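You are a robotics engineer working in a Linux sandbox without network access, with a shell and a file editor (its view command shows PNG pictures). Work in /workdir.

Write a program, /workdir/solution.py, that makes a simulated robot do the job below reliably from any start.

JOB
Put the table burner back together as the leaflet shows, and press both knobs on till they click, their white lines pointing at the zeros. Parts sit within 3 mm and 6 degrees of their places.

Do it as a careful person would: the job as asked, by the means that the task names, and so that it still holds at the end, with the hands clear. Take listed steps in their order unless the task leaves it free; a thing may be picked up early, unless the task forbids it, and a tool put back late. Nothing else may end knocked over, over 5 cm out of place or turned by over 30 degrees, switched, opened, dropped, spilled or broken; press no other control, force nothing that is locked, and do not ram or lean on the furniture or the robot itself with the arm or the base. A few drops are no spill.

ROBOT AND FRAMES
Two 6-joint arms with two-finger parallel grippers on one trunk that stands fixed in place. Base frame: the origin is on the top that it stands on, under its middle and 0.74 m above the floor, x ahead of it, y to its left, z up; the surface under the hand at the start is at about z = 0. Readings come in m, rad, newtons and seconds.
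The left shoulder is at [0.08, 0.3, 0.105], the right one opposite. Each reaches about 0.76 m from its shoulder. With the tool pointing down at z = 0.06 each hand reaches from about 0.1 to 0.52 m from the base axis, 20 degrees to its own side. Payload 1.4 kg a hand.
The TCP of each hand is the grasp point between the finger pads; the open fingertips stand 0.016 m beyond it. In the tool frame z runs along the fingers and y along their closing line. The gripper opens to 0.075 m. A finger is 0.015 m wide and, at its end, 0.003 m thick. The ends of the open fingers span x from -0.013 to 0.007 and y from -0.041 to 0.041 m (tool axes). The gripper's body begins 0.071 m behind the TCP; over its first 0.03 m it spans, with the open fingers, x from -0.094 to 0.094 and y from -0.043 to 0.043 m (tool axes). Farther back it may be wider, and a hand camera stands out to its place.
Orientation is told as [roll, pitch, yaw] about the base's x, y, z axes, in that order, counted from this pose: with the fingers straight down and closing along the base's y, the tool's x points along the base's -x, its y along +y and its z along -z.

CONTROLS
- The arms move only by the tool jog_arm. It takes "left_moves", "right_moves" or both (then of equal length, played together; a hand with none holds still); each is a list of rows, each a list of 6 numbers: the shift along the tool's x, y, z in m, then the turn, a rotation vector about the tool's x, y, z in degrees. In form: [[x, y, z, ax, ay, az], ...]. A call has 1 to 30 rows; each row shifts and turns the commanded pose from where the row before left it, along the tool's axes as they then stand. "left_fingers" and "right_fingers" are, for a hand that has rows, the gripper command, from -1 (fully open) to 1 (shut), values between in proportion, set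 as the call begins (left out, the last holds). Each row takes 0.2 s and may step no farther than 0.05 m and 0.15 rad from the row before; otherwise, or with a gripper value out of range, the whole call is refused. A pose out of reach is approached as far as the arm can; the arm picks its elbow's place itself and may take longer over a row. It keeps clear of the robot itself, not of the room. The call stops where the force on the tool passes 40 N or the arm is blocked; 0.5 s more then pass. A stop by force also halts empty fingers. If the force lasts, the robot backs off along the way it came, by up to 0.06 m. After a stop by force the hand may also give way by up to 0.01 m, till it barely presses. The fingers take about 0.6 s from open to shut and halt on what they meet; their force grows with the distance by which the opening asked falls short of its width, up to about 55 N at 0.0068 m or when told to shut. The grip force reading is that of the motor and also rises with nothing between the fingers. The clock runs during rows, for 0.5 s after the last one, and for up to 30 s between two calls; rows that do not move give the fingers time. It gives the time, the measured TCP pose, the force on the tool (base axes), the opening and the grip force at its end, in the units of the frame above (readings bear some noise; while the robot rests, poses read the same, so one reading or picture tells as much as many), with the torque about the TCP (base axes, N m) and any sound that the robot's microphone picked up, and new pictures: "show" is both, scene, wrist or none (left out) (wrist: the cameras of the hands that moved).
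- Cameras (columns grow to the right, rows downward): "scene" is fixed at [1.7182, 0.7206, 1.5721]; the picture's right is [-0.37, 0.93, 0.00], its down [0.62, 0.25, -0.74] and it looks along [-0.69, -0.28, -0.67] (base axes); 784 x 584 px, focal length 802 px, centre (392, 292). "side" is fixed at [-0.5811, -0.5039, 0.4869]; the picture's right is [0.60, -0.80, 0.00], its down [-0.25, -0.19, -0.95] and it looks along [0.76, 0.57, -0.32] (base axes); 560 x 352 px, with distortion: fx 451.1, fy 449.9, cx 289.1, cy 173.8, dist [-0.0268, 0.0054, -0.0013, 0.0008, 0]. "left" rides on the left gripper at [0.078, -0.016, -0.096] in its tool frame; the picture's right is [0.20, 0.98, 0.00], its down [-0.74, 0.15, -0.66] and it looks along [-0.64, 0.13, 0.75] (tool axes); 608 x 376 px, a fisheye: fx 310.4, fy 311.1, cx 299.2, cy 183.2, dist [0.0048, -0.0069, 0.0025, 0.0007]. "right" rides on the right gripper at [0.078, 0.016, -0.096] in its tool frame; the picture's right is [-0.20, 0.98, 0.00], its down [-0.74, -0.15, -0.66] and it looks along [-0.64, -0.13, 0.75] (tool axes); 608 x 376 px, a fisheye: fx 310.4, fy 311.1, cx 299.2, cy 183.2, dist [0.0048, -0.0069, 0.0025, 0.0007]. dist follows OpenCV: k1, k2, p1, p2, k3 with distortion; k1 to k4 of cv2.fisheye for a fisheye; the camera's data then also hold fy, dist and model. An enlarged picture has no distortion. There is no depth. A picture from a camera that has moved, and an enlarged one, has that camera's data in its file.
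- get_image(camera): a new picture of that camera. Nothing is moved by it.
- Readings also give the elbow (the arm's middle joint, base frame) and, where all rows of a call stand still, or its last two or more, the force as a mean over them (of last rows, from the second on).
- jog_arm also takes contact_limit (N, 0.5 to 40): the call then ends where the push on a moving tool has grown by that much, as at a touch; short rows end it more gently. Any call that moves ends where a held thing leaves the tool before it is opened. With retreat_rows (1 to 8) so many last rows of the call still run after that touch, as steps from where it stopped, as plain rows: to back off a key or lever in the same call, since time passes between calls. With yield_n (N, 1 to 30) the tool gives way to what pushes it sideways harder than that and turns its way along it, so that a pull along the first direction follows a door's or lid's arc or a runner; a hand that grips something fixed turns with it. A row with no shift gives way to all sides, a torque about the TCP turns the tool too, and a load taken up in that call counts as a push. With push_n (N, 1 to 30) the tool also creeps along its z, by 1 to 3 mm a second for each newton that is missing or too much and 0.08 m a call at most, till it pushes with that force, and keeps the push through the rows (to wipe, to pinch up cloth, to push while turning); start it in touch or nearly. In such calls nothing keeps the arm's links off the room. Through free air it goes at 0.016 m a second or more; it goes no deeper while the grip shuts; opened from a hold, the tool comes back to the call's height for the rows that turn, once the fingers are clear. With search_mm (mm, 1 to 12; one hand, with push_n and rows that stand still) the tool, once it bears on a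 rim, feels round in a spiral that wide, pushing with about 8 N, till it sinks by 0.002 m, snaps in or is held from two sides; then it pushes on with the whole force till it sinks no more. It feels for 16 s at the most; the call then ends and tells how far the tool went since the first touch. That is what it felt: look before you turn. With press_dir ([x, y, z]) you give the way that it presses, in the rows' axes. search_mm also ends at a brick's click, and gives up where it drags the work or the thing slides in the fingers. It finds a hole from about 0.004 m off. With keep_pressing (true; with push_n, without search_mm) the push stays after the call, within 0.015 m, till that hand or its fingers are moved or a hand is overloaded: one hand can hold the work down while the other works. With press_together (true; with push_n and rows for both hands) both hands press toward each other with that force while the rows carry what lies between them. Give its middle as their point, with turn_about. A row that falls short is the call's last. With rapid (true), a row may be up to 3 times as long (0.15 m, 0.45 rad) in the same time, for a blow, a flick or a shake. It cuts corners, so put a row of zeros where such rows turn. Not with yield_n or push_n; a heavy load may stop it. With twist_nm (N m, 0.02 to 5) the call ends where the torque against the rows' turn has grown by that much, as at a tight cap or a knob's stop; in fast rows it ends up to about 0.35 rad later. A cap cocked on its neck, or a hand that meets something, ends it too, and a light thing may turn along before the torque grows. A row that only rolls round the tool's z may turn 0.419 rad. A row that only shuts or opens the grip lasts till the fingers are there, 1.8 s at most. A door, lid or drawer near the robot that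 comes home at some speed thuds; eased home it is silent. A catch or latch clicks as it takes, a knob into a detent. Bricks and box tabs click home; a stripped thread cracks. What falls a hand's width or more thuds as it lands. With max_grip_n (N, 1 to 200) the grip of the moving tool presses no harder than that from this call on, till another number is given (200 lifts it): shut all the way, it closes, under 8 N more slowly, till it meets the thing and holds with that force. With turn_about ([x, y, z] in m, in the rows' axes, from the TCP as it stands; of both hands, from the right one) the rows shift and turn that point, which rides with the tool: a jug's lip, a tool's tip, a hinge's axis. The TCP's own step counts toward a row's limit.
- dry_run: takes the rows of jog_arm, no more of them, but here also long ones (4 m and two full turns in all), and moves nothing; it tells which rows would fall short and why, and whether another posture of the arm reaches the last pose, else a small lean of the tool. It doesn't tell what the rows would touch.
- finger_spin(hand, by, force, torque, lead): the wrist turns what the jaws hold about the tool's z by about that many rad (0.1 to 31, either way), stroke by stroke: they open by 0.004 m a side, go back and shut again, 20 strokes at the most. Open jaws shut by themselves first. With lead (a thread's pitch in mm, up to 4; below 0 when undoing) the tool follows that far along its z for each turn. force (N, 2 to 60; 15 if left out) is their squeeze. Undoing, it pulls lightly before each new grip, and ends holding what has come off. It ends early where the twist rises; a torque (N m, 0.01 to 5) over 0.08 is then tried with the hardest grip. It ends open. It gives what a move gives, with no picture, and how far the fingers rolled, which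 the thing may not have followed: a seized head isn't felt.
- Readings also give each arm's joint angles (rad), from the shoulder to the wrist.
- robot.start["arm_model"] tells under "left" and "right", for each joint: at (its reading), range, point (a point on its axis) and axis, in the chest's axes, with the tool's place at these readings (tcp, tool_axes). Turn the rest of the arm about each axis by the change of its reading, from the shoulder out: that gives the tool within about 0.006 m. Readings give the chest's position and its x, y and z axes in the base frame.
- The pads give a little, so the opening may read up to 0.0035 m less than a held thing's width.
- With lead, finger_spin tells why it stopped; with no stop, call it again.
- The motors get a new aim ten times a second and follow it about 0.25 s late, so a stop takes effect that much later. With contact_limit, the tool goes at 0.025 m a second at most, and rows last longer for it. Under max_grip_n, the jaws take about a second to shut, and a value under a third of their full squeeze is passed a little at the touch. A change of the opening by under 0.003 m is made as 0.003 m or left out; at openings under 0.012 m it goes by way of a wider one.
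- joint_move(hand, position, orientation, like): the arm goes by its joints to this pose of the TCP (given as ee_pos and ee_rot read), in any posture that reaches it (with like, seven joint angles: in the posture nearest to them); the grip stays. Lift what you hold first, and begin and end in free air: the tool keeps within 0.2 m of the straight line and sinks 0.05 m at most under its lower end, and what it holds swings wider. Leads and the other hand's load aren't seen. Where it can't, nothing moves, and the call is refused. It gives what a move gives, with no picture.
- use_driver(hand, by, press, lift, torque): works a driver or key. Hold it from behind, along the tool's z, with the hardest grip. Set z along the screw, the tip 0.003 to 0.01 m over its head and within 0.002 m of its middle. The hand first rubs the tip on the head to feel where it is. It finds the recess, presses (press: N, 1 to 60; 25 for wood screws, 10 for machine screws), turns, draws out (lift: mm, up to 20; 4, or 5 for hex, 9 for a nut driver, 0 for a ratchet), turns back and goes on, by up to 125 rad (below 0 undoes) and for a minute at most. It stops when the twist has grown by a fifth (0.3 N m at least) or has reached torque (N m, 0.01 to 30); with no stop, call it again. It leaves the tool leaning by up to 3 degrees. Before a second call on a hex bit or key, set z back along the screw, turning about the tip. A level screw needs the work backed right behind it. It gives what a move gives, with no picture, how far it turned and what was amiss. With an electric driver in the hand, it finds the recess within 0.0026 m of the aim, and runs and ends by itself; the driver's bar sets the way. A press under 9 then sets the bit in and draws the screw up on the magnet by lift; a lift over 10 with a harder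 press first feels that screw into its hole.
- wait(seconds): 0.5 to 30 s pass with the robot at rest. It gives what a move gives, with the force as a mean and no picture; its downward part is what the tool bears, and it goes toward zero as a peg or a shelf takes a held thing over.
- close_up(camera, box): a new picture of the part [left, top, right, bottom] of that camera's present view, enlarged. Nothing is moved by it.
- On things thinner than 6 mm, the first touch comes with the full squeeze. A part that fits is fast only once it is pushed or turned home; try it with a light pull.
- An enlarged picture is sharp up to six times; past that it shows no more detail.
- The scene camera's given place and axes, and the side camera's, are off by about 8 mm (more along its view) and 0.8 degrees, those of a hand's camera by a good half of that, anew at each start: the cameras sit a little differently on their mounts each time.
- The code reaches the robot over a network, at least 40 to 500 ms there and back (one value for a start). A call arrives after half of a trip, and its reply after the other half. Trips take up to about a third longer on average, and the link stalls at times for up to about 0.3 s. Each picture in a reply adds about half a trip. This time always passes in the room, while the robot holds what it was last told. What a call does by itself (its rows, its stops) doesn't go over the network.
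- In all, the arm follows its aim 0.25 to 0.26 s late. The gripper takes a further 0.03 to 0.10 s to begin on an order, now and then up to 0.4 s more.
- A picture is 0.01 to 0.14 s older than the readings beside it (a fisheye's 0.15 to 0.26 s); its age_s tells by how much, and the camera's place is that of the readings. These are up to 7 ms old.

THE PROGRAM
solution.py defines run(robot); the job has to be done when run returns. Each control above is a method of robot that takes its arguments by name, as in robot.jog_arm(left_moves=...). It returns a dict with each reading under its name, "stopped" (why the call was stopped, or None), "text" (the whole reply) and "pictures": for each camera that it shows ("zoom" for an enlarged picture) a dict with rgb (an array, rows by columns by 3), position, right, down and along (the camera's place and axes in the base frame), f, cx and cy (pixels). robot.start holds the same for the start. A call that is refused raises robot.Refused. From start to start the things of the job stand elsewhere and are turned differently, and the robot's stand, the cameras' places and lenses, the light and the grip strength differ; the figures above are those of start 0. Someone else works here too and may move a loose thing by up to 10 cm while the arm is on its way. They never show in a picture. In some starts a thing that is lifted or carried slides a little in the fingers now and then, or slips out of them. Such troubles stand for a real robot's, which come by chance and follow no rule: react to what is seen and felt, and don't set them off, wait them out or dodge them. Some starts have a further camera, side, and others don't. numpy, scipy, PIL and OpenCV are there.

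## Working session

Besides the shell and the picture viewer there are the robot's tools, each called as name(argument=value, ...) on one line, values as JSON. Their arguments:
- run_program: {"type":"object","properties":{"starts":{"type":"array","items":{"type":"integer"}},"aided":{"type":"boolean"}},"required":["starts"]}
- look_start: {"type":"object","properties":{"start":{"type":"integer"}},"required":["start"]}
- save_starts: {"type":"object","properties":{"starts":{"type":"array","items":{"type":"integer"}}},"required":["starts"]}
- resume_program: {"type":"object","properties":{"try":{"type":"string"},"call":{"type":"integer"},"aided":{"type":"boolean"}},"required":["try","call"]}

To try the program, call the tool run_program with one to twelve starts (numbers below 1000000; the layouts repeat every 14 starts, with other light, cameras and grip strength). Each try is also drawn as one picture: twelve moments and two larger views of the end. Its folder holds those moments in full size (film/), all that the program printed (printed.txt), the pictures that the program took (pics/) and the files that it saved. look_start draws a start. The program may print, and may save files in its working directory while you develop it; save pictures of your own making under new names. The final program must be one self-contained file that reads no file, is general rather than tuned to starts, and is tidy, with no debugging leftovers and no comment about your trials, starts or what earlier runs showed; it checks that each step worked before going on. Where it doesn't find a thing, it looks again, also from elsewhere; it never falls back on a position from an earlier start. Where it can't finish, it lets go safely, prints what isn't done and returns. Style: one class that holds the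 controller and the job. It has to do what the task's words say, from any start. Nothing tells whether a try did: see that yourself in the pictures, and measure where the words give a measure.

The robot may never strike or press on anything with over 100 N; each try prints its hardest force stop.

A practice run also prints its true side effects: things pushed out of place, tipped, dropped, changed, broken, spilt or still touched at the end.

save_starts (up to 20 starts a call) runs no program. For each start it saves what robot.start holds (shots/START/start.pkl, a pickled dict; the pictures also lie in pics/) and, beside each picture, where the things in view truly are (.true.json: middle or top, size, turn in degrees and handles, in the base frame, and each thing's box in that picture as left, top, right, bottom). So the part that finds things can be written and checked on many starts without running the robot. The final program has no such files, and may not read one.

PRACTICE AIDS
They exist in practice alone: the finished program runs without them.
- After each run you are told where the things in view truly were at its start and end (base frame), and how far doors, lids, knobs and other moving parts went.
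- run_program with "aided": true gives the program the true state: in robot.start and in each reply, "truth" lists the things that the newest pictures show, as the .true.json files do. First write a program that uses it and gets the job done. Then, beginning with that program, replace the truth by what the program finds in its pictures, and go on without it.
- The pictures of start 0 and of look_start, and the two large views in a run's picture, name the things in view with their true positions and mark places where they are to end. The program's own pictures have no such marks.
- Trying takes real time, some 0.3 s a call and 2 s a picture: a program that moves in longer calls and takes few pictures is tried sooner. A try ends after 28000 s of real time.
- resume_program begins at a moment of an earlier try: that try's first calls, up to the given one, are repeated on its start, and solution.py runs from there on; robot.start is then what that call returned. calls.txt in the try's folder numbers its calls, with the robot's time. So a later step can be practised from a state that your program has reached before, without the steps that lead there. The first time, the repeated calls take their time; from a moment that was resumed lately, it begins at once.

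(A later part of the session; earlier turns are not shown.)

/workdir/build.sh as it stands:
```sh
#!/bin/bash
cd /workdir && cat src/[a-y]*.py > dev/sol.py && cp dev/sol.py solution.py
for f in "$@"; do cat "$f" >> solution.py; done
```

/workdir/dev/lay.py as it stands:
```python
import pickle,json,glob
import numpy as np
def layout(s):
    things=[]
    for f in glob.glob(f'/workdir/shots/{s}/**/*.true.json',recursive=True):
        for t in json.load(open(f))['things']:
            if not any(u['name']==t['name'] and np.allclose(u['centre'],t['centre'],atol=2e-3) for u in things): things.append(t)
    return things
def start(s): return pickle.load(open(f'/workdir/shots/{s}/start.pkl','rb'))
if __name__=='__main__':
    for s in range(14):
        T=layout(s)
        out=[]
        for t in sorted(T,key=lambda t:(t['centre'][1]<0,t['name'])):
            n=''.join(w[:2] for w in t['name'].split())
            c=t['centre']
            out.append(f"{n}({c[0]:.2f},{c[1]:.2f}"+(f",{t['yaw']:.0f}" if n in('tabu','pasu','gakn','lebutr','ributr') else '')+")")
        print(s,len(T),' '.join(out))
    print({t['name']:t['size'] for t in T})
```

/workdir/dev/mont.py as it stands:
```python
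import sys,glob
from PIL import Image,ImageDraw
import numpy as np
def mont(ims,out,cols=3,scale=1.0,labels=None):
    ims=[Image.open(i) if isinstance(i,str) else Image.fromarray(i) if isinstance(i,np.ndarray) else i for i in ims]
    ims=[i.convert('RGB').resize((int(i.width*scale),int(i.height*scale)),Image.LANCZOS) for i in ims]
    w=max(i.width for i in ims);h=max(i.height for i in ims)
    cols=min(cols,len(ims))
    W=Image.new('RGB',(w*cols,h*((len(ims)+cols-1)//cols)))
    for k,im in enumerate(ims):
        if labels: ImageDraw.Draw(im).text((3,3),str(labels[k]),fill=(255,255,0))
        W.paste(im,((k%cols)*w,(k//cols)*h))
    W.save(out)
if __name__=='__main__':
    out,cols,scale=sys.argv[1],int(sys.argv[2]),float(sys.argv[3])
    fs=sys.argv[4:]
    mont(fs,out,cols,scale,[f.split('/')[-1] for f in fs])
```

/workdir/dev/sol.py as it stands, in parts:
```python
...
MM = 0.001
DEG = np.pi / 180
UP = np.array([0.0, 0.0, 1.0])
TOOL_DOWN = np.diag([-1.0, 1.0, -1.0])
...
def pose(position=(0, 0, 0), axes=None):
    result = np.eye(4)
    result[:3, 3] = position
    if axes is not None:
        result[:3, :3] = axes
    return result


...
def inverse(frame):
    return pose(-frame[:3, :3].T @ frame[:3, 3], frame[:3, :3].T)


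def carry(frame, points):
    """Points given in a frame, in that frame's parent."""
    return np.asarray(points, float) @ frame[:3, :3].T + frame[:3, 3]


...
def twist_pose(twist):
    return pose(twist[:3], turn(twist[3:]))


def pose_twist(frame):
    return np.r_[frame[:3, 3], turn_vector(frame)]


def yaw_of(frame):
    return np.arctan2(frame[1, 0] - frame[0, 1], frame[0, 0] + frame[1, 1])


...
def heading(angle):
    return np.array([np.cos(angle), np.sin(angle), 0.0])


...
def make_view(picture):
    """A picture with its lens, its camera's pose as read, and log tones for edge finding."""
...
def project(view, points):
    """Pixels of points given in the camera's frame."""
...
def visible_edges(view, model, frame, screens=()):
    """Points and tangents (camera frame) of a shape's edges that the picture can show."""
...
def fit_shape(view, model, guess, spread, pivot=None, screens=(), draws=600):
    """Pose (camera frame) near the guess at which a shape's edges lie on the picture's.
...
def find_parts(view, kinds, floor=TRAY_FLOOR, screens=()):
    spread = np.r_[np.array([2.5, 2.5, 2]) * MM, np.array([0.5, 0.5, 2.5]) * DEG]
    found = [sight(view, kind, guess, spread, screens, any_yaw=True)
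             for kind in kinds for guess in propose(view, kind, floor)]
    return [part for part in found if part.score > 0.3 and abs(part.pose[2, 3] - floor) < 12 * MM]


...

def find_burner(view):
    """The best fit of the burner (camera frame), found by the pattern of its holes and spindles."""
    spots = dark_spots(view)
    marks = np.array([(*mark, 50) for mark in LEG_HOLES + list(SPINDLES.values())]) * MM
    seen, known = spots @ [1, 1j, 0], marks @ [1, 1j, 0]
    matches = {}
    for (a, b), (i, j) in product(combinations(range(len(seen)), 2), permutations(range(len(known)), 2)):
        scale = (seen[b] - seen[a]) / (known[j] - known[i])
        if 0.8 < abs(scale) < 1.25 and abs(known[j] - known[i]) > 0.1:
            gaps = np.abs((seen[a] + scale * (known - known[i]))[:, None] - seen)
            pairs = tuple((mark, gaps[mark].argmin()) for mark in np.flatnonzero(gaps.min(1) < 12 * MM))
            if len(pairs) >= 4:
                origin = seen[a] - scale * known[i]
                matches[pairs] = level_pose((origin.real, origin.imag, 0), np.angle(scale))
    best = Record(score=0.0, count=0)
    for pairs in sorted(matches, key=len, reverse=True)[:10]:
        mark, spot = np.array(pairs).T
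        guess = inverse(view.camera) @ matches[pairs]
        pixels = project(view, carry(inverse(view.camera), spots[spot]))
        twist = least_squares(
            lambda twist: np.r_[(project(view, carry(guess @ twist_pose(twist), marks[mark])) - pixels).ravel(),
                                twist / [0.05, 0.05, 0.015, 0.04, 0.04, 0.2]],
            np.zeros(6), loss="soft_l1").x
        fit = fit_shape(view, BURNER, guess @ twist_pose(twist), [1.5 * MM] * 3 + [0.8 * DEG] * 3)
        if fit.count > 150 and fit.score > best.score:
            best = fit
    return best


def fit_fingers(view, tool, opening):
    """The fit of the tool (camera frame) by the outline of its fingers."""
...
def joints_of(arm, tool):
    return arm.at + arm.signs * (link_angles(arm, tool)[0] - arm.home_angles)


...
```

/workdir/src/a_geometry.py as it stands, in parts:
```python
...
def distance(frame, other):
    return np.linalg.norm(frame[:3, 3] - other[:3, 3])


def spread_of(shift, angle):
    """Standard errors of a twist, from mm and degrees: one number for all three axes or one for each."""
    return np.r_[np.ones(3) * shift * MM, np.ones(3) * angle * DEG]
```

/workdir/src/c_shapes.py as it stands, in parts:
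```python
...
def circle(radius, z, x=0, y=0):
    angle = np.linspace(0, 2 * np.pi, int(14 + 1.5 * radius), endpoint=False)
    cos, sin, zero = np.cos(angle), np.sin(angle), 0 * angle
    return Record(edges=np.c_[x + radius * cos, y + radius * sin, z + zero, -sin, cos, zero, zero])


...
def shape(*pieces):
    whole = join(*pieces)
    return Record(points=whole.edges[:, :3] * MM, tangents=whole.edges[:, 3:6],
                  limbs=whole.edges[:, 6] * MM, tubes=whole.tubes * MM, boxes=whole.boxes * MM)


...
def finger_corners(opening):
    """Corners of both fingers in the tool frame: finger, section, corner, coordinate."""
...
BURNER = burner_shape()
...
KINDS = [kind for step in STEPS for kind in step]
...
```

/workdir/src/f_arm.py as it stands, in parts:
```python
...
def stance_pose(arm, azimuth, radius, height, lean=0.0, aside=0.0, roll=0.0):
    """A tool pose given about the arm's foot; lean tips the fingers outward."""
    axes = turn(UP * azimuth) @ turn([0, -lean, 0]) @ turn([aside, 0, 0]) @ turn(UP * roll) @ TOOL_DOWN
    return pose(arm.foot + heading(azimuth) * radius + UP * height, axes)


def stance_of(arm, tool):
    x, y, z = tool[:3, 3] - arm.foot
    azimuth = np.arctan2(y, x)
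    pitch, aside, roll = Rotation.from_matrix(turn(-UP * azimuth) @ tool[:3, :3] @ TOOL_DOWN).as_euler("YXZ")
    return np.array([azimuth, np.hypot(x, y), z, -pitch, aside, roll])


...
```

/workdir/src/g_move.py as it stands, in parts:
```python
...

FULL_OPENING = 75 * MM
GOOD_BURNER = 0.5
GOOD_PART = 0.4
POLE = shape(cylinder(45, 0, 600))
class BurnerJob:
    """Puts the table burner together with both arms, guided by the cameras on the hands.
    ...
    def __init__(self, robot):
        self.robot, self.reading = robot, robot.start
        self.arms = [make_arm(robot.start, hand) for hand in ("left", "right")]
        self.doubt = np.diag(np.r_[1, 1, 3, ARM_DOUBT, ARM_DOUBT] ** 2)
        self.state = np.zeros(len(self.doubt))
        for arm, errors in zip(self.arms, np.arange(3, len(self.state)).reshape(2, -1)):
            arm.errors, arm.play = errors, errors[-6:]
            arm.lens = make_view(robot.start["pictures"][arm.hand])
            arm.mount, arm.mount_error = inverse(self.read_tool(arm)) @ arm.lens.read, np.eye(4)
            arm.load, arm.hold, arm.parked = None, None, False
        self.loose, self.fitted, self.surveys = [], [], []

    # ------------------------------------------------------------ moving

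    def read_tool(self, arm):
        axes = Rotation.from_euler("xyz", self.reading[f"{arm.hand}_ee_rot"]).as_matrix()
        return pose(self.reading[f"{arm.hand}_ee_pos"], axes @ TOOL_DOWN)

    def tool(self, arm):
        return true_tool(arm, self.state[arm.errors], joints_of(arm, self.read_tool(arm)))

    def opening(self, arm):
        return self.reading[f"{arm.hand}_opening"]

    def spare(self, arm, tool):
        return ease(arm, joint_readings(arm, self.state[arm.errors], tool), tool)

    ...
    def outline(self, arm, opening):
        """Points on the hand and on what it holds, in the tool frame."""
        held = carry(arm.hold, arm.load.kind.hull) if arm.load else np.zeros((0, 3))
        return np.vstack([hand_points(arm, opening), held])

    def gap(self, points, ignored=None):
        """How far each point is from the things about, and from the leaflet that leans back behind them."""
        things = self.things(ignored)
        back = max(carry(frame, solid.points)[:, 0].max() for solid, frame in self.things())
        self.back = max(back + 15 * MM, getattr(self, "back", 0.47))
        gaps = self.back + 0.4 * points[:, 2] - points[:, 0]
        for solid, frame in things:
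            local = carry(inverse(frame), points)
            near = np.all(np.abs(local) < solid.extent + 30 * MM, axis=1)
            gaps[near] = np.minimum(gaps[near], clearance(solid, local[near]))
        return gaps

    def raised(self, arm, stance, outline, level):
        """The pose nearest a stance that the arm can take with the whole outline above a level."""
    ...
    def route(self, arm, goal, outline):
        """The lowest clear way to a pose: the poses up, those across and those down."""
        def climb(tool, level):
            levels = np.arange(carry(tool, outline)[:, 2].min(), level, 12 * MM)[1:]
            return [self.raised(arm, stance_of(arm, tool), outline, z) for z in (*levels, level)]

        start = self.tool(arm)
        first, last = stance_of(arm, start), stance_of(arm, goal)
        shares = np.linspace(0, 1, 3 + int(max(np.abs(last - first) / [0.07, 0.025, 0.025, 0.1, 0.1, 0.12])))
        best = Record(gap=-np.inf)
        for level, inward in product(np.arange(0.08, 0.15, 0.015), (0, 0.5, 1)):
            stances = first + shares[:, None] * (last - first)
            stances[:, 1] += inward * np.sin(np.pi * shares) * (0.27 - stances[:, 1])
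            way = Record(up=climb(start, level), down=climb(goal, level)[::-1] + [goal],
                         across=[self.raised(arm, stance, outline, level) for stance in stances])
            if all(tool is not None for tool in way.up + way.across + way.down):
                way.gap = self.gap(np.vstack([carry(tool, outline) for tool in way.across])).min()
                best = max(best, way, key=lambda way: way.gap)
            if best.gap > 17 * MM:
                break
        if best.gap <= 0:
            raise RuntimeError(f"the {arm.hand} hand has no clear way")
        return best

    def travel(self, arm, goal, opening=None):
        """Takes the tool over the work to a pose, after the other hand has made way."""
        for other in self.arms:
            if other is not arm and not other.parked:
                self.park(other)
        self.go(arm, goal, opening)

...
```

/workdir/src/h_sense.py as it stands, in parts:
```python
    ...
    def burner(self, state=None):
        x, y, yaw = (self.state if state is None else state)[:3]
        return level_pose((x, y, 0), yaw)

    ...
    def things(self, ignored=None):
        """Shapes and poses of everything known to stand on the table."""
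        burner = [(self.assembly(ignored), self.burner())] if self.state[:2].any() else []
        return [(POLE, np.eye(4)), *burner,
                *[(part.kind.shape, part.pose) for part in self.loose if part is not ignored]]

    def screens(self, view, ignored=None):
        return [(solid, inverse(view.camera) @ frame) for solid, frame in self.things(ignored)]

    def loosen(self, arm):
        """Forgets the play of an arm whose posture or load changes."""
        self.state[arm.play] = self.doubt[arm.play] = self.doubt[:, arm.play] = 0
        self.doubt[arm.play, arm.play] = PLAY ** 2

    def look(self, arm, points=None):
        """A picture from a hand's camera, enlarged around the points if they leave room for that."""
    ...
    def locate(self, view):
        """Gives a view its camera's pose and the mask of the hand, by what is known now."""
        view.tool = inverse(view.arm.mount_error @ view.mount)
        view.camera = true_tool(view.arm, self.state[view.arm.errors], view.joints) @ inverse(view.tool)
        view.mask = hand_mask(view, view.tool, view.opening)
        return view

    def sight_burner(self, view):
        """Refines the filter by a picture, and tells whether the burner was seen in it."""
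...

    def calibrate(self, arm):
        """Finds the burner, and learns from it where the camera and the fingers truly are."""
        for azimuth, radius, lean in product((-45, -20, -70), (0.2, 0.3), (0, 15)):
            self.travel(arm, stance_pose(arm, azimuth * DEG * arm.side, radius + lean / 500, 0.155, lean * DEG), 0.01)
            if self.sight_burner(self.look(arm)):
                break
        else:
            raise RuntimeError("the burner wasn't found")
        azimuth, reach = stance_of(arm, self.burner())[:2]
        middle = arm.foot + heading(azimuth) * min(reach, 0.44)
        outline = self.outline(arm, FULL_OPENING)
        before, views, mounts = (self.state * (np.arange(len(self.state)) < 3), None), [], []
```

```bash
cd /workdir; python3 - <<'E'
p='src/h_sense.py'; s=open(p).read()
s=s[:s.index("    def calibrate(self, arm):")]
s+='''    def seek_burner(self, arm):
        """The first view that shows the burner, and its rough pose."""
        for (radius, lean), azimuth in product(((0.2, 0), (0.32, 12)), (-45, -20, -70)):
            self.travel(arm, stance_pose(arm, azimuth * DEG * arm.side, radius, 0.155, lean * DEG), SLIT)
            view = self.look(arm)
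            found = find_burner(view, BURNER)
            if found.score > GOOD_BURNER:
                return view, view.camera @ found.pose
        raise RuntimeError("the burner wasn't found")

    def calibrate(self, arm):
        """Learns from views of the burner and of the fingers where an arm truly is."""
        view, seen = self.seek_burner(arm)
        if not self.state[:2].any():
            self.state[:3] = *seen[:2, 3], yaw_of(seen)
        azimuth, reach = stance_of(arm, seen)[:2]
        middle = arm.foot + heading(azimuth) * min(reach, 0.42) + UP * 0.125
        views, shifts = [view], []
        for lean, roll in ((0, 0), (8, 75), (24, 0), (8, -75)):
            place = pose(middle - heading(azimuth + roll * DEG) * (0.07 + lean / 600))
            stance = np.r_[stance_of(arm, place)[:3], lean * DEG, 0, roll * DEG]
            self.travel(arm, self.raised(arm, stance, self.outline(arm, 0.06), 0.105), 0.06)
            views.append(self.look(arm))
            zoom = self.look(arm, carry(self.tool(arm), finger_corners(0.06)[:, :5].reshape(-1, 3)))
            fit = fit_fingers(zoom, zoom.tool, zoom.opening)
            shifts += [(inverse(fit.pose) @ zoom.tool)[:3, 3]] * int(fit.score > 0.55)
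        if not shifts:
            raise RuntimeError(f"the {arm.hand} camera doesn't make out its fingers")
        arm.mount_error = pose(np.median(shifts, axis=0))
        count = 0
        for view in views:
            self.loosen(arm)
            count += self.sight_burner(self.locate(view))
        if count < 3:
            raise RuntimeError(f"the {arm.hand} camera doesn't make out the burner")
        self.surveys += views

    def note(self, found):
        """Adds a sighting to the loose parts, unless a better one lies in the same place."""
        rivals = [part for part in self.loose if distance(part.pose, found.pose) < 35 * MM]
        if all(found.score > part.score for part in rivals):
            self.loose = [part for part in self.loose if not any(part is rival for rival in rivals)] + [found]

    def search(self, arm, stances):
        """Looks for parts from each of these stances in turn, and yields after each."""
        for azimuth, radius, height, lean, roll in stances:
            self.travel(arm, stance_pose(arm, azimuth * DEG * arm.side, radius, height, lean * DEG,
                                         roll=roll * DEG * arm.side), SLIT)
            view = self.look(arm)
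            self.surveys.append(view)
            for found in find_parts(view, KINDS, screens=self.screens(view)[:2]):
                self.note(found)
            yield
'''
open(p,'w').write(s)
p='src/g_move.py'; s=open(p).read()
s=s.replace('''        things = self.things(ignored)
        back = max(carry(frame, solid.points)[:, 0].max() for solid, frame in self.things())
        self.back = max(back + 15 * MM, getattr(self, "back", 0.47))
        gaps = self.back + 0.4 * points[:, 2] - points[:, 0]
        for solid, frame in things:
''','''        self.back = max(self.back, *(carry(frame, solid.points)[:, 0].max() for solid, frame in self.things()))
        gaps = self.back + 15 * MM + 0.4 * points[:, 2] - points[:, 0]
        for solid, frame in self.things(ignored):
''')
s=s.replace('''        self.loose, self.fitted, self.surveys = [], [], []
''','''        self.loose, self.fitted, self.surveys = [], [], []
        self.back = max(self.read_tool(arm)[0, 3] for arm in self.arms) + 0.06
''')
s=s.replace("FULL_OPENING = 75 * MM\n","FULL_OPENING = 75 * MM\nSLIT = 14 * MM\n")
open(p,'w').write(s)
p='src/c_shapes.py'; s=open(p).read()
s=s.replace('''limbs=whole.edges[:, 6] * MM, tubes=whole.tubes * MM, boxes=whole.boxes * MM)''','''limbs=whole.edges[:, 6] * MM, tubes=whole.tubes * MM, boxes=whole.boxes * MM,
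                  extent=np.abs(whole.edges[:, :3]).max(0) * MM)''')
open(p,'w').write(s)
p='src/e_find.py'; s=open(p).read()
s=s.replace("def find_burner(view):","def find_burner(view, model, screens=()):")
s=s.replace("fit = fit_shape(view, BURNER, guess @ twist_pose(twist), [1.5 * MM] * 3 + [0.8 * DEG] * 3)","fit = fit_shape(view, model, guess @ twist_pose(twist), spread_of(1.5, 0.8), screens=screens)")
open(p,'w').write(s)
E
cat > dev/w_log.py <<'E'


import pickle as _pickle, sys as _sys, time as _time, traceback as _tb
class LogRobot:
    def __init__(s, robot):
        s._r=robot; s.start=robot.start; s.Refused=robot.Refused; s.f=open('log.pkl','wb'); s.n=0
        s._put('start',{},robot.start)
    def _put(s,name,kw,r):
        r=dict(r)
        if r.get('pictures'):
            r['pictures']={k:{**p,'rgb':cv2.imencode('.png',np.asarray(p['rgb']),[cv2.IMWRITE_PNG_COMPRESSION,1])[1]} for k,p in r['pictures'].items()}
        _pickle.dump((name,kw,r),s.f); s.f.flush()
    def __getattr__(s,name):
        def call(**kw):
            r=getattr(s._r,name)(**kw); s.n+=1; s._put(name,kw,r); return r
        return call
E
cat > dev/w_survey.py <<'E'

def run(robot):
    job=BurnerJob(LogRobot(robot))
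    for arm in job.arms:
        job.calibrate(arm)
        print(arm.hand, arm.mount_error[:3,3]/MM, job.state[:3], (job.state[arm.errors][:6]/DEG).round(2), job.reading['time'])
        for st in ((-15,.2,.16,0,0),(25,.2,.16,0,0),(60,.2,.16,0,0),(50,.27,.17,5,-75),(10,.3,.17,8,-75),(-35,.3,.17,8,75),(0,.3,.17,8,75),(40,.22,.16,0,90)):
            azimuth, radius, height, lean, roll=st
            job.travel(arm, stance_pose(arm, azimuth * DEG * arm.side, radius, height, lean * DEG, roll=roll * DEG * arm.side), SLIT)
            job.look(arm)
E
cat > dev/rep.py <<'E'
from sol import *
import pickle,glob,time
from mont import mont
np.set_printoptions(linewidth=200,suppress=True,precision=2)
U=spread_of(1,1)
def load(run):
    f=open(glob.glob(f'/workdir/runs/{run}/log.pkl')[0],'rb');L=[]
    while True:
        try: L.append(pickle.load(f))
        except Exception: break
    return L
def dec(r):
    r=dict(r)
    if r.get('pictures'): r['pictures']={k:{**p,'rgb':cv2.imdecode(p['rgb'],1)} for k,p in r['pictures'].items()}
    return r
class End(BaseException): pass
class Replay:
    """Answers pictures in order; every jog between pictures is answered loosely."""
    Refused=KeyError
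    def __init__(s,L): s.L=L;s.n=0;s.start=dec(L[0][2])
    def __getattr__(s,name):
        def call(**kw):
            s.n+=1
            if s.n>=len(s.L) or s.L[s.n][0]!=name: raise End(s.n,name)
            return dec(s.L[s.n][2])
        return call
def view_at(job,L,i):
    name,kw,r=L[i];j=i
    while L[j][0] not in('jog_arm','start'): j-=1
    job.reading=L[j][2];arm=[a for a in job.arms if a.hand==kw['camera']][0]
    view=make_view(list(dec(r)['pictures'].values())[0])
    view.arm, view.opening, view.joints = arm, job.opening(arm), joints_of(arm, job.read_tool(arm))
    view.mount = inverse(job.read_tool(arm)) @ view.read
    return job.locate(view)
def draw(view,items,im=None,scale=1):
    im=cv2.resize(view.rgb,None,fx=scale,fy=scale,interpolation=cv2.INTER_CUBIC) if im is None else im
    for model,frame,col,*label in items:
        p,_=visible_edges(view,model,frame)
        for u,v in (project(view,p)+.5)*scale-.5: cv2.circle(im,(int(round(u)),int(round(v))),0 if scale==1 else 1,col,-1)
        if label:
            u,v=project(view,frame[:3,3])*scale;cv2.putText(im,label[0],(int(u)-25,int(v)),0,.4,(255,255,0),1,cv2.LINE_AA)
    return im
E
./build.sh dev/w_log.py dev/w_survey.py; cat > dev/fake.py <<'E'
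from sol import *
import lay
class Fake:
    Refused=KeyError
    def __init__(s,n):
        s.start=lay.start(n);s.r={k:v for k,v in s.start.items() if k!='pictures'};s.r['stopped']=None;s.r['text']='';s.rows=0;s.calls=0
    def jog_arm(s,**kw):
        s.r=dict(s.r);s.calls+=1
        for h in('left','right'):
            if h+'_moves' not in kw: continue
            T=pose(s.r[h+'_ee_pos'],Rotation.from_euler('xyz',s.r[h+'_ee_rot']).as_matrix()@TOOL_DOWN)
            assert 1<=len(kw[h+'_moves'])<=30
            for row in np.array(kw[h+'_moves']):
                assert np.linalg.norm(row[:3])<.05 and np.linalg.norm(row[3:])*DEG<.15,row
                T=T@twist_pose(row*[1,1,1,DEG,DEG,DEG]);s.rows+=1
            s.r[h+'_ee_pos']=T[:3,3];s.r[h+'_ee_rot']=Rotation.from_matrix(T[:3,:3]@TOOL_DOWN).as_euler('xyz')
            if h+'_fingers' in kw: s.r[h+'_opening']=(1-kw[h+'_fingers'])/2*.075
        return s.r
E
cd dev; python3 - <<'E'
from fake import *
import time
for n in (0,9,3):
    r=Fake(n);job=BurnerJob(r);t=time.time()
    b=[t for t in lay.layout(n) if t['name']=='table burner'][0]
    for arm in job.arms:
        job.travel(arm, stance_pose(arm, -45 * DEG * arm.side, .2, 0.155, 0), SLIT)
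        job.state[:3]=*b['centre'][:2],b['yaw']*DEG
        azimuth, reach = stance_of(arm, job.burner())[:2]
        middle = arm.foot + heading(azimuth) * min(reach, 0.42) + UP * 0.125
        for lean, roll in ((0, 0), (8, 75), (24, 0), (8, -75)):
            place = pose(middle - heading(azimuth + roll * DEG) * (0.07 + lean / 600))
            stance = np.r_[stance_of(arm, place)[:3], lean * DEG, 0, roll * DEG]
            job.travel(arm, job.raised(arm, stance, job.outline(arm, 0.06), 0.105), 0.06)
            print((stance_of(arm,job.tool(arm))/[DEG,MM,MM,DEG,DEG,DEG]).round(),r.rows,r.calls)
        for azimuth, radius, height, lean, roll in ((-15,.2,.16,0,0),(25,.2,.16,0,0),(60,.2,.16,0,0),(50,.27,.17,5,-75),(10,.3,.17,8,-75),(-35,.3,.17,8,75),(0,.3,.17,8,75),(40,.22,.16,0,90)):
            g=stance_pose(arm, azimuth * DEG * arm.side, radius, height, lean * DEG, roll=roll * DEG * arm.side)
            job.travel(arm, g, SLIT); print(round(job.spare(arm,g),2),end=' ')
        print(r.rows,r.calls,time.time()-t)
E
```

```text
[-41. 235. 125.   0.   0.  -0.] 40 9
[-57. 294. 125.   8.  -0.  75.] 56 12
[-41. 195. 125.  24.  -0.  -0.] 72 15
[-25. 295. 125.   8.  -0. -75.] 88 18
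0.06 0.06 0.06 0.11 0.16 0.16 0.16 0.05 220 42 0.09255242347717285
[ 60. 350. 125.   0.  -0.  -0.] 277 51
[ 49. 406. 125.   8.   0.  75.] 293 54
[ 60. 310. 125.  24.   0.  -0.] 309 57
[ 72. 406. 125.   8.   0. -75.] 325 60
0.06 0.06 0.06 0.11 0.16 0.16 0.16 0.04 461 84 0.1873338222503662
[-66. 350. 125.  -0.   0.  -0.] 44 9
[-77. 406. 125.   8.   0.  75.] 60 12Traceback (most recent call last):
  File "<stdin>", line 14, in <module>
  File "/workdir/dev/sol.py", line 846, in travel
    self.go(arm, goal, opening)
    ~~~~~~~^^^^^^^^^^^^^^^^^^^^
  File "/workdir/dev/sol.py", line 852, in go
    way = self.route(arm, goal, self.outline(arm, max(self.opening(arm), opening or 0)))
  File "/workdir/dev/sol.py", line 838, in route
    raise RuntimeError(f"the {arm.hand} hand has no clear way")
RuntimeError: the left hand has no clear way
```

```bash
cd /workdir/dev; python3 - <<'E'
from fake import *
n=9
r=Fake(n);job=BurnerJob(r);arm=job.arms[0]
b=[t for t in lay.layout(n) if t['name']=='table burner'][0]
job.state[:3]=*b['centre'][:2],b['yaw']*DEG
g=stance_pose(arm,-77*DEG,.406,.125,8*DEG,0,75*DEG)
P=carry(g,job.outline(arm,.06));G=job.gap(P);print(G.min(),P[G.argmin()],g[:3,3])
E
cd /workdir; python3 - <<'E'
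import sys;sys.path.insert(0,'dev')
from mont import mont
import glob
mont([f'shots/{s}/pics/000_scene.png' if glob.glob(f'shots/{s}/pics/000_scene.png') else glob.glob(f'shots/{s}/**/*scene.png',recursive=True)[0] for s in (9,3)],'pics/m.png',2,.8)
E
```

```text
0.042104320580541546 [ 0.05303762 -0.06909539  0.23438342] [ 0.15123013 -0.09569425  0.125     ]
```

View /workdir/pics/m.png

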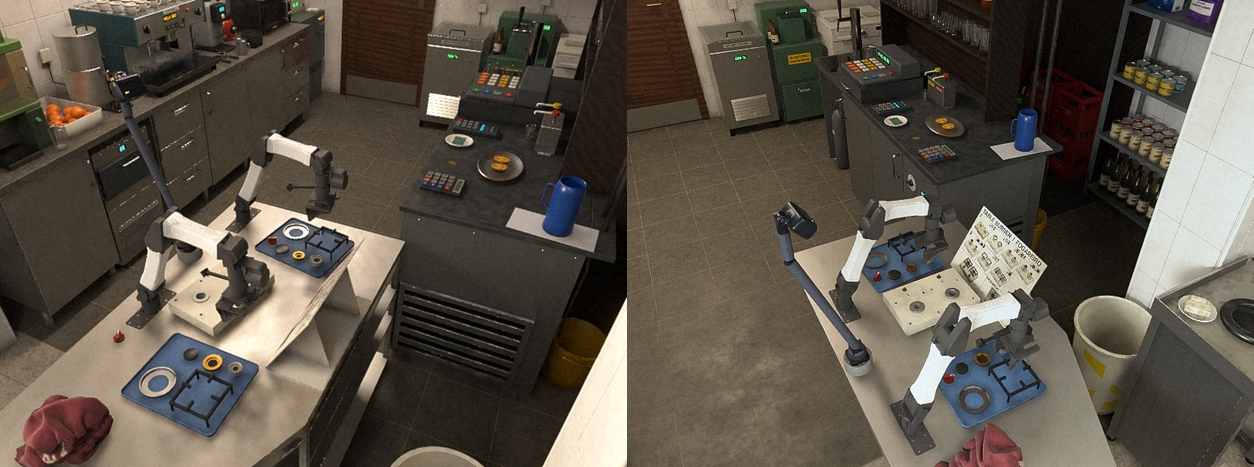

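```bash
cd /workdir/dev; python3 - <<'E'
from fake import *
n=9
r=Fake(n);job=BurnerJob(r);arm=job.arms[0]
b=[t for t in lay.layout(n) if t['name']=='table burner'][0]
job.state[:3]=*b['centre'][:2],b['yaw']*DEG
A=np.array([-77*DEG,.406,.125,8*DEG,0,75*DEG]);B=np.array([-66*DEG,.31,.125,24*DEG,0,0])
for t in np.linspace(0,1,8):
    g=job.raised(arm,A+t*(B-A),job.outline(arm,.06),.08)
    P=carry(g,job.outline(arm,.06));G=job.gap(P);print(G.min(),P[G.argmin()],g[:3,3],job.spare(arm,g))
print(arm.limits, job.back)
for s in (B,[-66*DEG,.31,.125,24*DEG,0,0],[-55*DEG,.406,.125,8*DEG,0,-75*DEG]):
    print(job.raised(arm,np.array(s),job.outline(arm,.06),.105))
E
```

```text
0.042104320580541546 [ 0.05303762 -0.06909539  0.23438342] [ 0.15123013 -0.09569425  0.125     ] 0.2374400752332804
0.018338019776889147 [ 0.02902435 -0.05629647  0.23184022] [ 0.15859389 -0.07976775  0.125     ] 0.30479870425959654
0.0 [ 0.03627072 -0.01712798  0.22484783] [ 0.16515544 -0.06374491  0.125     ] 0.367660829755184
0.005357574268530632 [0.0457661  0.02100831 0.2165241 ] [ 0.17091529 -0.04765768  0.125     ] 0.42674233738451095
0.019420888407284093 [0.0612838  0.01985816 0.21870844] [ 0.17587513 -0.03153789  0.125     ] 0.48237323722875436
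0.042504113034124574 [0.06842669 0.05454135 0.20986909] [ 0.18003777 -0.01541723  0.125     ] 0.5345815261669851
0.055791433130152696 [0.21002511 0.01705588 0.10579143] [0.18340715 0.00067279 0.125     ] 0.5831349885772001
0.05864413744021967 [0.21406927 0.02787967 0.1080242 ] [0.18598836 0.01670091 0.125     ] 0.6275585423659131
[[-2.58309  3.01942]
 [-1.53589  2.05949]
 [ 0.03491  3.05433]
 [-1.53589  1.53589]
 [ 0.03491  3.10669]
 [-2.05949  2.05949]] 0.4581
[[-0.37157241  0.91354546  0.1654347   0.18598836]
 [ 0.8345653   0.40673664 -0.37157241  0.01670091]
 [-0.40673664  0.         -0.91354546  0.125     ]
 [ 0.          0.          0.          1.        ]]
[[-0.37157241  0.91354546  0.1654347   0.18598836]
 [ 0.8345653   0.40673664 -0.37157241  0.01670091]
 [-0.40673664  0.         -0.91354546  0.125     ]
 [ 0.          0.          0.          1.        ]]
[[ 0.64423234  0.76065264  0.07982641  0.29277203]
 [ 0.76398116 -0.63508732 -0.11400393 -0.03267573]
 [-0.03602065  0.13443089 -0.99026807  0.12542221]
 [ 0.          0.          0.          1.        ]]
```

```bash
cd /workdir; python3 - <<'E'
p='src/h_sense.py'; s=open(p).read()
s=s.replace('''        azimuth, reach = stance_of(arm, seen)[:2]
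        middle = arm.foot + heading(azimuth) * min(reach, 0.42) + UP * 0.125
''','''        middle = np.clip(seen[:3, 3], arm.foot + (0.24, -0.34, 0.125), arm.foot + (0.32, 0.34, 0.125))
        azimuth = stance_of(arm, pose(middle))[0]
''')
open(p,'w').write(s)
p='src/g_move.py'; s=open(p).read()
s=s.replace('''        for level, inward in product(np.arange(0.08, 0.15, 0.015), (0, 0.5, 1)):
''','''        for level, early, inward in product(np.arange(0.08, 0.15, 0.015), (0, 0.3, -0.3), (0, 0.8)):
''')
s=s.replace('''(0.27 - stances[:, 1])
''','''(0.27 - stances[:, 1])
            stances[:, 5] += early * np.sin(np.pi * shares) * (last[5] - first[5])
''')
open(p,'w').write(s)
E
./build.sh dev/w_log.py dev/w_survey.py
```

```text
(no output)
```

run_program(starts=[1,9,4], aided=true)

```text
start 1: the program ran to its end; ended at 185 s after 122 calls; force stops 0; side effects: none; picture: runs/008_start1/film.png
truly, at the start (base frame, m): table burner middle [0.309, 0.059, 0.033], turned -165.0 degrees; drip ring middle [0.269, 0.406, 0.011], turned -88.0 degrees; large burner body middle [0.466, 0.287, 0.022], turned -88.0 degrees; large flame crown middle [0.41, -0.247, 0.012], turned -86.0 degrees; large burner cap middle [0.298, 0.28, 0.011], turned -88.0 degrees; pan support middle [0.426, 0.408, 0.031], turned -88.0 degrees; drip ring middle [0.313, -0.382, 0.011], turned -86.0 degrees; small burner body middle [0.494, -0.24, 0.022], turned -86.0 degrees; small flame crown middle [0.381, 0.284, 0.012], turned -88.0 degrees; small burner cap middle [0.327, -0.253, 0.011], turned -86.0 degrees; pan support middle [0.469, -0.365, 0.031], turned -86.0 degrees; gas knob middle [0.231, 0.3, 0.016], turned -53.0 degrees; gas knob middle [0.144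, -0.249, 0.012], turned 127.0 degrees; right burner tray middle [0.391, -0.324, 0.007], turned -86.0 degrees; left burner tray middle [0.353, 0.357, 0.007], turned -88.0 degrees; burner leaflet middle [0.645, 0.05, 0.133], turned -90.0 degrees
truly, at the end (base frame, m): table burner middle [0.309, 0.059, 0.033], turned -165.0 degrees; drip ring middle [0.269, 0.406, 0.011], turned -88.0 degrees; large burner body middle [0.466, 0.287, 0.022], turned -88.0 degrees; large flame crown middle [0.41, -0.247, 0.012], turned -86.0 degrees; large burner cap middle [0.298, 0.28, 0.011], turned -88.0 degrees; pan support middle [0.426, 0.408, 0.031], turned -88.0 degrees; drip ring middle [0.313, -0.382, 0.011], turned -86.0 degrees; small burner body middle [0.494, -0.24, 0.022], turned -86.0 degrees; small flame crown middle [0.381, 0.284, 0.012], turned -88.0 degrees; small burner cap middle [0.327, -0.253, 0.011], turned -86.0 degrees; pan support middle [0.469, -0.365, 0.031], turned -86.0 degrees; gas knob middle [0.231, 0.3, 0.016], turned -53.0 degrees; gas knob middle [0.144, -0.249, 0.012], turned 127.0 degrees; red staff t-shirt middle [0.188, -0.587, 0.044], its own corners (two of the hem, then the upper outer ends) [[0.179, -0.493, 0.005], [0.207, -0.597, 0.002], [0.058, -0.506, 0.012], [0.247, -0.517, 0.001]], the middle of its top edge [0.155, -0.698, 0.005], 12% lying open; left burner tray middle [0.353, 0.357, 0.007], turned -88.0 degrees; right burner tray middle [0.391, -0.324, 0.007], turned -86.0 degrees
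left [ 6.29496074  1.73459594 -7.27027357] [ 0.32384335  0.06627831 -2.87797308] [-0.05 -0.02 -0.09 -2.51  2.62  1.13] 36.5
right [ 5.88150766  4.34725284 -3.19696328] [ 0.30605714  0.05742632 -2.90787962] [-1.79  0.92  1.11  3.65 -1.54 -1.38] 133.3

start 9: the program ran to its end; ended at 176 s after 130 calls; force stops 0; side effects: none; picture: runs/008_start9/film.png
truly, at the start (base frame, m): table burner middle [0.26, -0.15, 0.033], turned 81.0 degrees; drip ring middle [0.316, 0.303, 0.011], turned -99.0 degrees; large burner body middle [0.485, 0.147, 0.022], turned -99.0 degrees; large flame crown middle [0.4, -0.42, 0.012], turned -90.0 degrees; large burner cap middle [0.319, 0.174, 0.011], turned -99.0 degrees; pan support middle [0.47, 0.273, 0.031], turned -99.0 degrees; drip ring middle [0.293, -0.547, 0.011], turned -90.0 degrees; small burner body middle [0.485, -0.42, 0.022], turned -90.0 degrees; small flame crown middle [0.401, 0.161, 0.012], turned -99.0 degrees; small burner cap middle [0.317, -0.42, 0.011], turned -90.0 degrees; pan support middle [0.45, -0.542, 0.031], turned -90.0 degrees; gas knob middle [0.257, 0.208, 0.016], turned -64.0 degrees; gas knob middle [0.059, -0.459, 0.012], turned 36.0 degrees; left burner tray middle [0.389, 0.239, 0.007], turned -99.0 degrees; right burner tray middle [0.375, -0.495, 0.007], turned -90.0 degrees; burner leaflet middle [0.645, -0.15, 0.133], turned -90.0 degrees
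truly, at the end (base frame, m): table burner middle [0.26, -0.15, 0.033], turned 81.0 degrees; drip ring middle [0.316, 0.303, 0.011], turned -99.0 degrees; large burner body middle [0.485, 0.147, 0.022], turned -99.0 degrees; large flame crown middle [0.4, -0.42, 0.012], turned -90.0 degrees; large burner cap middle [0.319, 0.174, 0.011], turned -99.0 degrees; pan support middle [0.47, 0.273, 0.031], turned -99.0 degrees; drip ring middle [0.293, -0.547, 0.011], turned -90.0 degrees; small burner body middle [0.485, -0.42, 0.022], turned -90.0 degrees; small flame crown middle [0.401, 0.161, 0.012], turned -99.0 degrees; small burner cap middle [0.317, -0.42, 0.011], turned -90.0 degrees; pan support middle [0.45, -0.542, 0.031], turned -90.0 degrees; gas knob middle [0.257, 0.208, 0.016], turned -64.0 degrees; gas knob middle [0.059, -0.459, 0.012], turned 36.0 degrees; right burner tray middle [0.375, -0.495, 0.007], turned -90.0 degrees; left burner tray middle [0.389, 0.239, 0.007], turned -99.0 degrees; red staff t-shirt middle [0.188, -0.787, 0.044], its own corners (two of the hem, then the upper outer ends) [[0.179, -0.693, 0.005], [0.207, -0.797, 0.002], [0.058, -0.706, 0.012], [0.247, -0.717, 0.001]], the middle of its top edge [0.155, -0.898, 0.005], 12% lying open
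left [ 7.4115266  -0.66920982  3.6138096 ] [ 0.26748248 -0.15129495  1.40545659] [-0.04  0.46  0.3  -1.31  0.84  3.4 ] 47.8
right [10.73275912 -0.66189339 -6.92335489] [ 0.2683776  -0.15377745  1.40294523] [ 0.58 -0.18 -0.01 -1.9   3.61 -1.61] 130.7

start 4: the program ran to its end; ended at 148 s after 118 calls; force stops 0; side effects: none; picture: runs/008_start4/film.png
truly, at the start (base frame, m): table burner middle [0.263, 0.039, 0.033], turned 173.0 degrees; drip ring middle [0.272, 0.419, 0.011], turned -97.0 degrees; large burner body middle [0.448, 0.27, 0.022], turned -97.0 degrees; large flame crown middle [0.393, -0.218, 0.012], turned -96.0 degrees; large burner cap middle [0.281, 0.29, 0.011], turned -97.0 degrees; pan support middle [0.427, 0.396, 0.031], turned -97.0 degrees; drip ring middle [0.274, -0.334, 0.011], turned -96.0 degrees; small burner body middle [0.478, -0.227, 0.022], turned -96.0 degrees; small flame crown middle [0.363, 0.28, 0.012], turned -97.0 degrees; small burner cap middle [0.31, -0.21, 0.011], turned -96.0 degrees; pan support middle [0.43, -0.345, 0.031], turned -96.0 degrees; gas knob middle [0.217, 0.321, 0.016], turned -62.0 degrees; gas knob middle [0.249, -0.244, 0.016], turned -86.0 degrees; right burner tray middle [0.361, -0.29, 0.007], turned -96.0 degrees; left burner tray middle [0.347, 0.358, 0.007], turned -97.0 degrees; burner leaflet middle [0.639, 0.117, 0.133], turned -90.0 degrees
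truly, at the end (base frame, m): table burner middle [0.263, 0.039, 0.033], turned 173.0 degrees; drip ring middle [0.272, 0.419, 0.011], turned -97.0 degrees; large burner body middle [0.448, 0.27, 0.022], turned -97.0 degrees; large flame crown middle [0.393, -0.218, 0.012], turned -96.0 degrees; large burner cap middle [0.281, 0.29, 0.011], turned -97.0 degrees; pan support middle [0.427, 0.396, 0.031], turned -97.0 degrees; drip ring middle [0.274, -0.334, 0.011], turned -96.0 degrees; small burner body middle [0.478, -0.227, 0.022], turned -96.0 degrees; small flame crown middle [0.363, 0.28, 0.012], turned -97.0 degrees; small burner cap middle [0.31, -0.21, 0.011], turned -96.0 degrees; pan support middle [0.43, -0.345, 0.031], turned -96.0 degrees; gas knob middle [0.217, 0.321, 0.016], turned -62.0 degrees; gas knob middle [0.249, -0.244, 0.016], turned -86.0 degrees; red staff t-shirt middle [0.188, -0.587, 0.044], its own corners (two of the hem, then the upper outer ends) [[0.179, -0.493, 0.005], [0.207, -0.597, 0.002], [0.058, -0.506, 0.012], [0.247, -0.517, 0.001]], the middle of its top edge [0.155, -0.698, 0.005], 12% lying open; left burner tray middle [0.347, 0.358, 0.007], turned -97.0 degrees; right burner tray middle [0.361, -0.29, 0.007], turned -96.0 degrees
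left [-6.33619586e+00  2.44966862e+00 -3.72168382e-03] [0.26100587 0.0380772  3.01383508] [ 0.01  0.33  0.34  0.32 -0.92 -0.56] 30.1
right [ 1.15290718 -2.6391937  -0.63767132] [0.26188587 0.03809724 3.0155877 ] [0.14 0.39 0.42 0.29 1.92 2.  ] 105.1
```

```bash
cd /workdir/dev; cat > t2.py <<'E'
from rep import *
import sol,sys
for run in ('008_start1','008_start9','008_start4'):
    L=load(run);R=Replay(L);job=BurnerJob(R)
    of=sol.fit_fingers
    def ff(view,tool,op):
        f=of(view,tool,op);print('  fingers',round(f.score,2),(inverse(f.pose)@tool)[:3,3]/MM,int(view.focal[0]));return f
    sol.fit_fingers=ff
    osb=job.sight_burner
    def sb(view):
        g=inverse(view.camera)@job.burner()
        ok=osb(view);g2=inverse(view.camera)@job.burner()
        f=fit_shape(view,BURNER,g2,spread_of(1,.5),view.tool)
        print('  burner',ok,round(f.score,2),f.count,'innov',pose_twist(inverse(view.tool)@g2@inverse(g)@view.tool)/U,'play',job.state[view.arm.play]/U);return ok
    job.sight_burner=sb
    ids=[]
    for arm in job.arms:
        job.calibrate(arm)
        k=0
        while k<8:
            R.n+=1
            if L[R.n][0]=='get_image': k+=1;ids.append(R.n)
        job.reading=L[R.n-1][2]
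    sol.fit_fingers=of
    for a in job.arms: job.loosen(a)
    del job.sight_burner; job.robot=None;job.surveys=[]
    pickle.dump((job,ids),open(f'job_{run}.pkl','wb'))
L=load('008_start1');t=0
for i,(n,k,r) in enumerate(L[:50]):
    if n=='jog_arm':
        print(i,len(k.get('left_moves',k.get('right_moves'))),round(r['time']-t,1),end=' | ');t=r['time']
E
python3 t2.py
```

```text
  fingers 0.77 [ 6.59  1.91 -6.5 ] 557
  fingers 0.77 [ 6.    2.8  -7.18] 557
  fingers 0.71 [ 6.91  1.56 -7.36] 557
  fingers 0.69 [ 5.65  0.43 -7.42] 557
  burner True 0.64 457 innov [-2.18  7.89 -0.6   2.3   2.87 -0.01] play [ 0.   -0.    0.04 -0.02 -0.02  0.  ]
  burner True 0.66 486 innov [-0.82  1.89 -0.62  0.04  0.08 -0.05] play [ 0.28 -0.32  0.11 -0.01  0.01  0.02]
  burner True 0.71 368 innov [ 1.18 -3.6  -0.1  -0.04  0.5   0.08] play [-0.31  1.31 -0.1   0.01 -0.08 -0.05]
  burner True 0.69 674 innov [ 0.33 -0.32  1.47 -0.25 -0.08  0.11] play [ 0.02  0.07 -0.43  0.07  0.03 -0.06]
  burner True 0.69 474 innov [ 2.29  1.11  0.6  -0.11  0.02 -0.04] play [-0.81 -0.51 -0.33  0.03 -0.03  0.01]
  fingers 0.71 [ 5.78  4.36 -3.26] 560
  fingers 0.71 [ 5.66  5.18 -3.11] 560
  fingers 0.68 [ 6.12  4.33 -3.37] 560
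  fingers 0.71 [ 5.98  3.61 -3.14] 560
  burner True 0.68 491 innov [18.53  2.81  2.    0.95 -3.92  0.94] play [-0.18 -0.06 -0.1  -0.02  0.05  0.01]
  burner True 0.57 394 innov [ 1.96 13.66 -1.15 -0.24 -1.02 -0.01] play [ 0.33 -1.01  0.53  0.15  0.07 -0.01]
  burner True 0.71 331 innov [ 2.47 -4.16 -0.24  0.74  0.18  0.24] play [-0.62  1.32  0.03 -0.11 -0.03 -0.09]
  burner True 0.63 533 innov [-2.74  1.45 -1.86 -0.29 -0.41  0.31] play [ 0.63 -0.75  0.52  0.19  0.07 -0.11]
  burner True 0.59 415 innov [ 2.21  2.55 -0.69 -0.38 -0.01 -0.08] play [-0.83 -1.11  0.42  0.08 -0.03  0.03]
  fingers 0.81 [ 7.63 -0.72  4.2 ] 557
  fingers 0.81 [7.25 1.01 3.57] 557
  fingers 0.82 [ 7.57 -0.62  3.32] 557
  fingers 0.83 [ 6.19 -1.6   3.66] 557
  burner True 0.77 715 innov [ 3.23  0.21 -2.53  0.3   1.06 -0.07] play [ 0.01 -0.    0.05 -0.   -0.01  0.  ]
  burner True 0.77 476 innov [-4.3   2.25 -2.26  0.97 -0.1  -0.  ] play [ 0.37 -0.14  0.45 -0.17  0.06 -0.03]
  burner True 0.77 565 innov [ 0.61 -5.54 -0.3   0.48  0.18  0.04] play [-0.43  1.6   0.17 -0.05 -0.04 -0.05]
  burner True 0.75 600 innov [-0.78  0.47  0.06 -0.09 -0.16 -0.2 ] play [ 0.23 -0.36 -0.09  0.06  0.04  0.1 ]
  burner True 0.77 211 innov [ 2.75  0.7   0.55 -0.06  0.08 -0.04] play [-1.1  -0.35 -0.38  0.03 -0.05  0.01]
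  fingers 0.83 [10.72 -0.59 -6.87] 557
  fingers 0.78 [10.75  0.33 -7.06] 557
  fingers 0.78 [11.02 -0.73 -6.83] 557
  fingers 0.81 [10.06 -1.32 -6.98] 557
  burner True 0.74 519 innov [12.1   4.02 -0.83 -3.9   2.55  2.63] play [-0.01  0.09  0.03  0.04 -0.02 -0.03]
  burner True 0.77 589 innov [-0.74  0.92 -0.14 -0.    0.08 -0.09] play [ 0.14 -0.23  0.01 -0.01 -0.01  0.04]
  burner True 0.72 438 innov [ 0.99 -3.5   0.34  0.38  0.28  0.08] play [-0.25  1.14 -0.33 -0.05 -0.08 -0.04]
  burner True 0.72 701 innov [ 0.47  1.6   0.9  -0.06  0.07 -0.14] play [-0.11 -0.9  -0.09  0.07 -0.01  0.07]
  burner True 0.76 537 innov [ 2.84  1.79 -0.48 -0.08  0.13 -0.1 ] play [-1.14 -0.83  0.32  0.02 -0.05  0.04]
  fingers 0.72 [-6.49  2.3  -0.03] 558
  fingers 0.74 [-6.18  2.03  0.29] 558
  fingers 0.72 [-6.56  2.6  -0.03] 558
  fingers 0.7 [-6.17  3.25  0.02] 558
  burner True 0.74 352 innov [-6.3  -0.38 -1.6  -1.04 -0.   -0.02] play [ 0.    0.    0.03  0.01 -0.    0.  ]
  burner True 0.75 357 innov [-0.25 -2.15 -0.33  0.02 -0.13  0.17] play [ 0.14  0.29  0.1  -0.02  0.02 -0.05]
  burner True 0.78 392 innov [-0.45 -2.86 -1.82  0.74  0.52 -0.17] play [ 0.13  0.96  0.62 -0.1  -0.07  0.02]
  burner True 0.76 543 innov [-0.77 -0.01  0.39 -0.21 -0.15 -0.11] play [ 0.33 -0.08 -0.25  0.07  0.04  0.06]
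  burner True 0.74 454 innov [ 2.8   0.72  0.94 -0.32 -0.02 -0.27] play [-0.9  -0.38 -0.55  0.08 -0.04  0.08]
  fingers 0.77 [ 0.98 -2.7  -0.84] 560
  fingers 0.75 [ 1.16 -3.24 -0.65] 560
  fingers 0.75 [ 1.15 -2.58 -0.44] 560
  fingers 0.77 [ 1.21 -2.02 -0.63] 560
  burner True 0.72 329 innov [-0.98  1.64 -0.99 -2.11 -0.22 -2.18] play [-0.03  0.04  0.01  0.02  0.01  0.02]
  burner True 0.65 474 innov [-1.21 -3.34 -0.77 -0.15  0.01  0.14] play [ 0.17  0.28  0.08  0.03  0.01 -0.06]
  burner True 0.7 481 innov [ 1.41 -2.32 -0.64  0.87  0.13  0.01] play [-0.31  0.78  0.12 -0.12 -0.01 -0.02]
  burner True 0.7 645 innov [-1.6   1.47 -0.61 -0.17 -0.23  0.14] play [ 0.5  -0.89  0.2   0.1   0.05 -0.05]
  burner True 0.69 427 innov [ 1.98  1.58 -0.48 -0.3   0.08 -0.2 ] play [-0.74 -0.72  0.24  0.07 -0.04  0.07]
1 1 1.0 | 2 12 3.2 | 3 3 1.4 | 4 1 1.1 | 5 13 3.4 | 6 3 1.4 | 8 1 1.6 | 9 4 1.6 | 10 3 1.4 | 13 1 2.1 | 14 12 3.3 | 15 3 1.4 | 18 1 2.2 | 19 12 3.1 | 20 3 1.5 | 23 1 2.1 | 24 12 3.3 | 25 3 1.4 | 28 1 2.4 | 29 12 3.2 | 30 3 1.4 | 32 1 1.5 | 33 11 3.0 | 34 3 1.5 | 36 1 1.4 | 37 10 2.8 | 38 3 1.4 | 40 1 1.5 | 41 12 3.3 | 42 3 1.5 | 44 1 1.4 | 45 11 3.0 | 46 3 1.5 | 48 1 1.5 | 49 23 5.4 | 
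```

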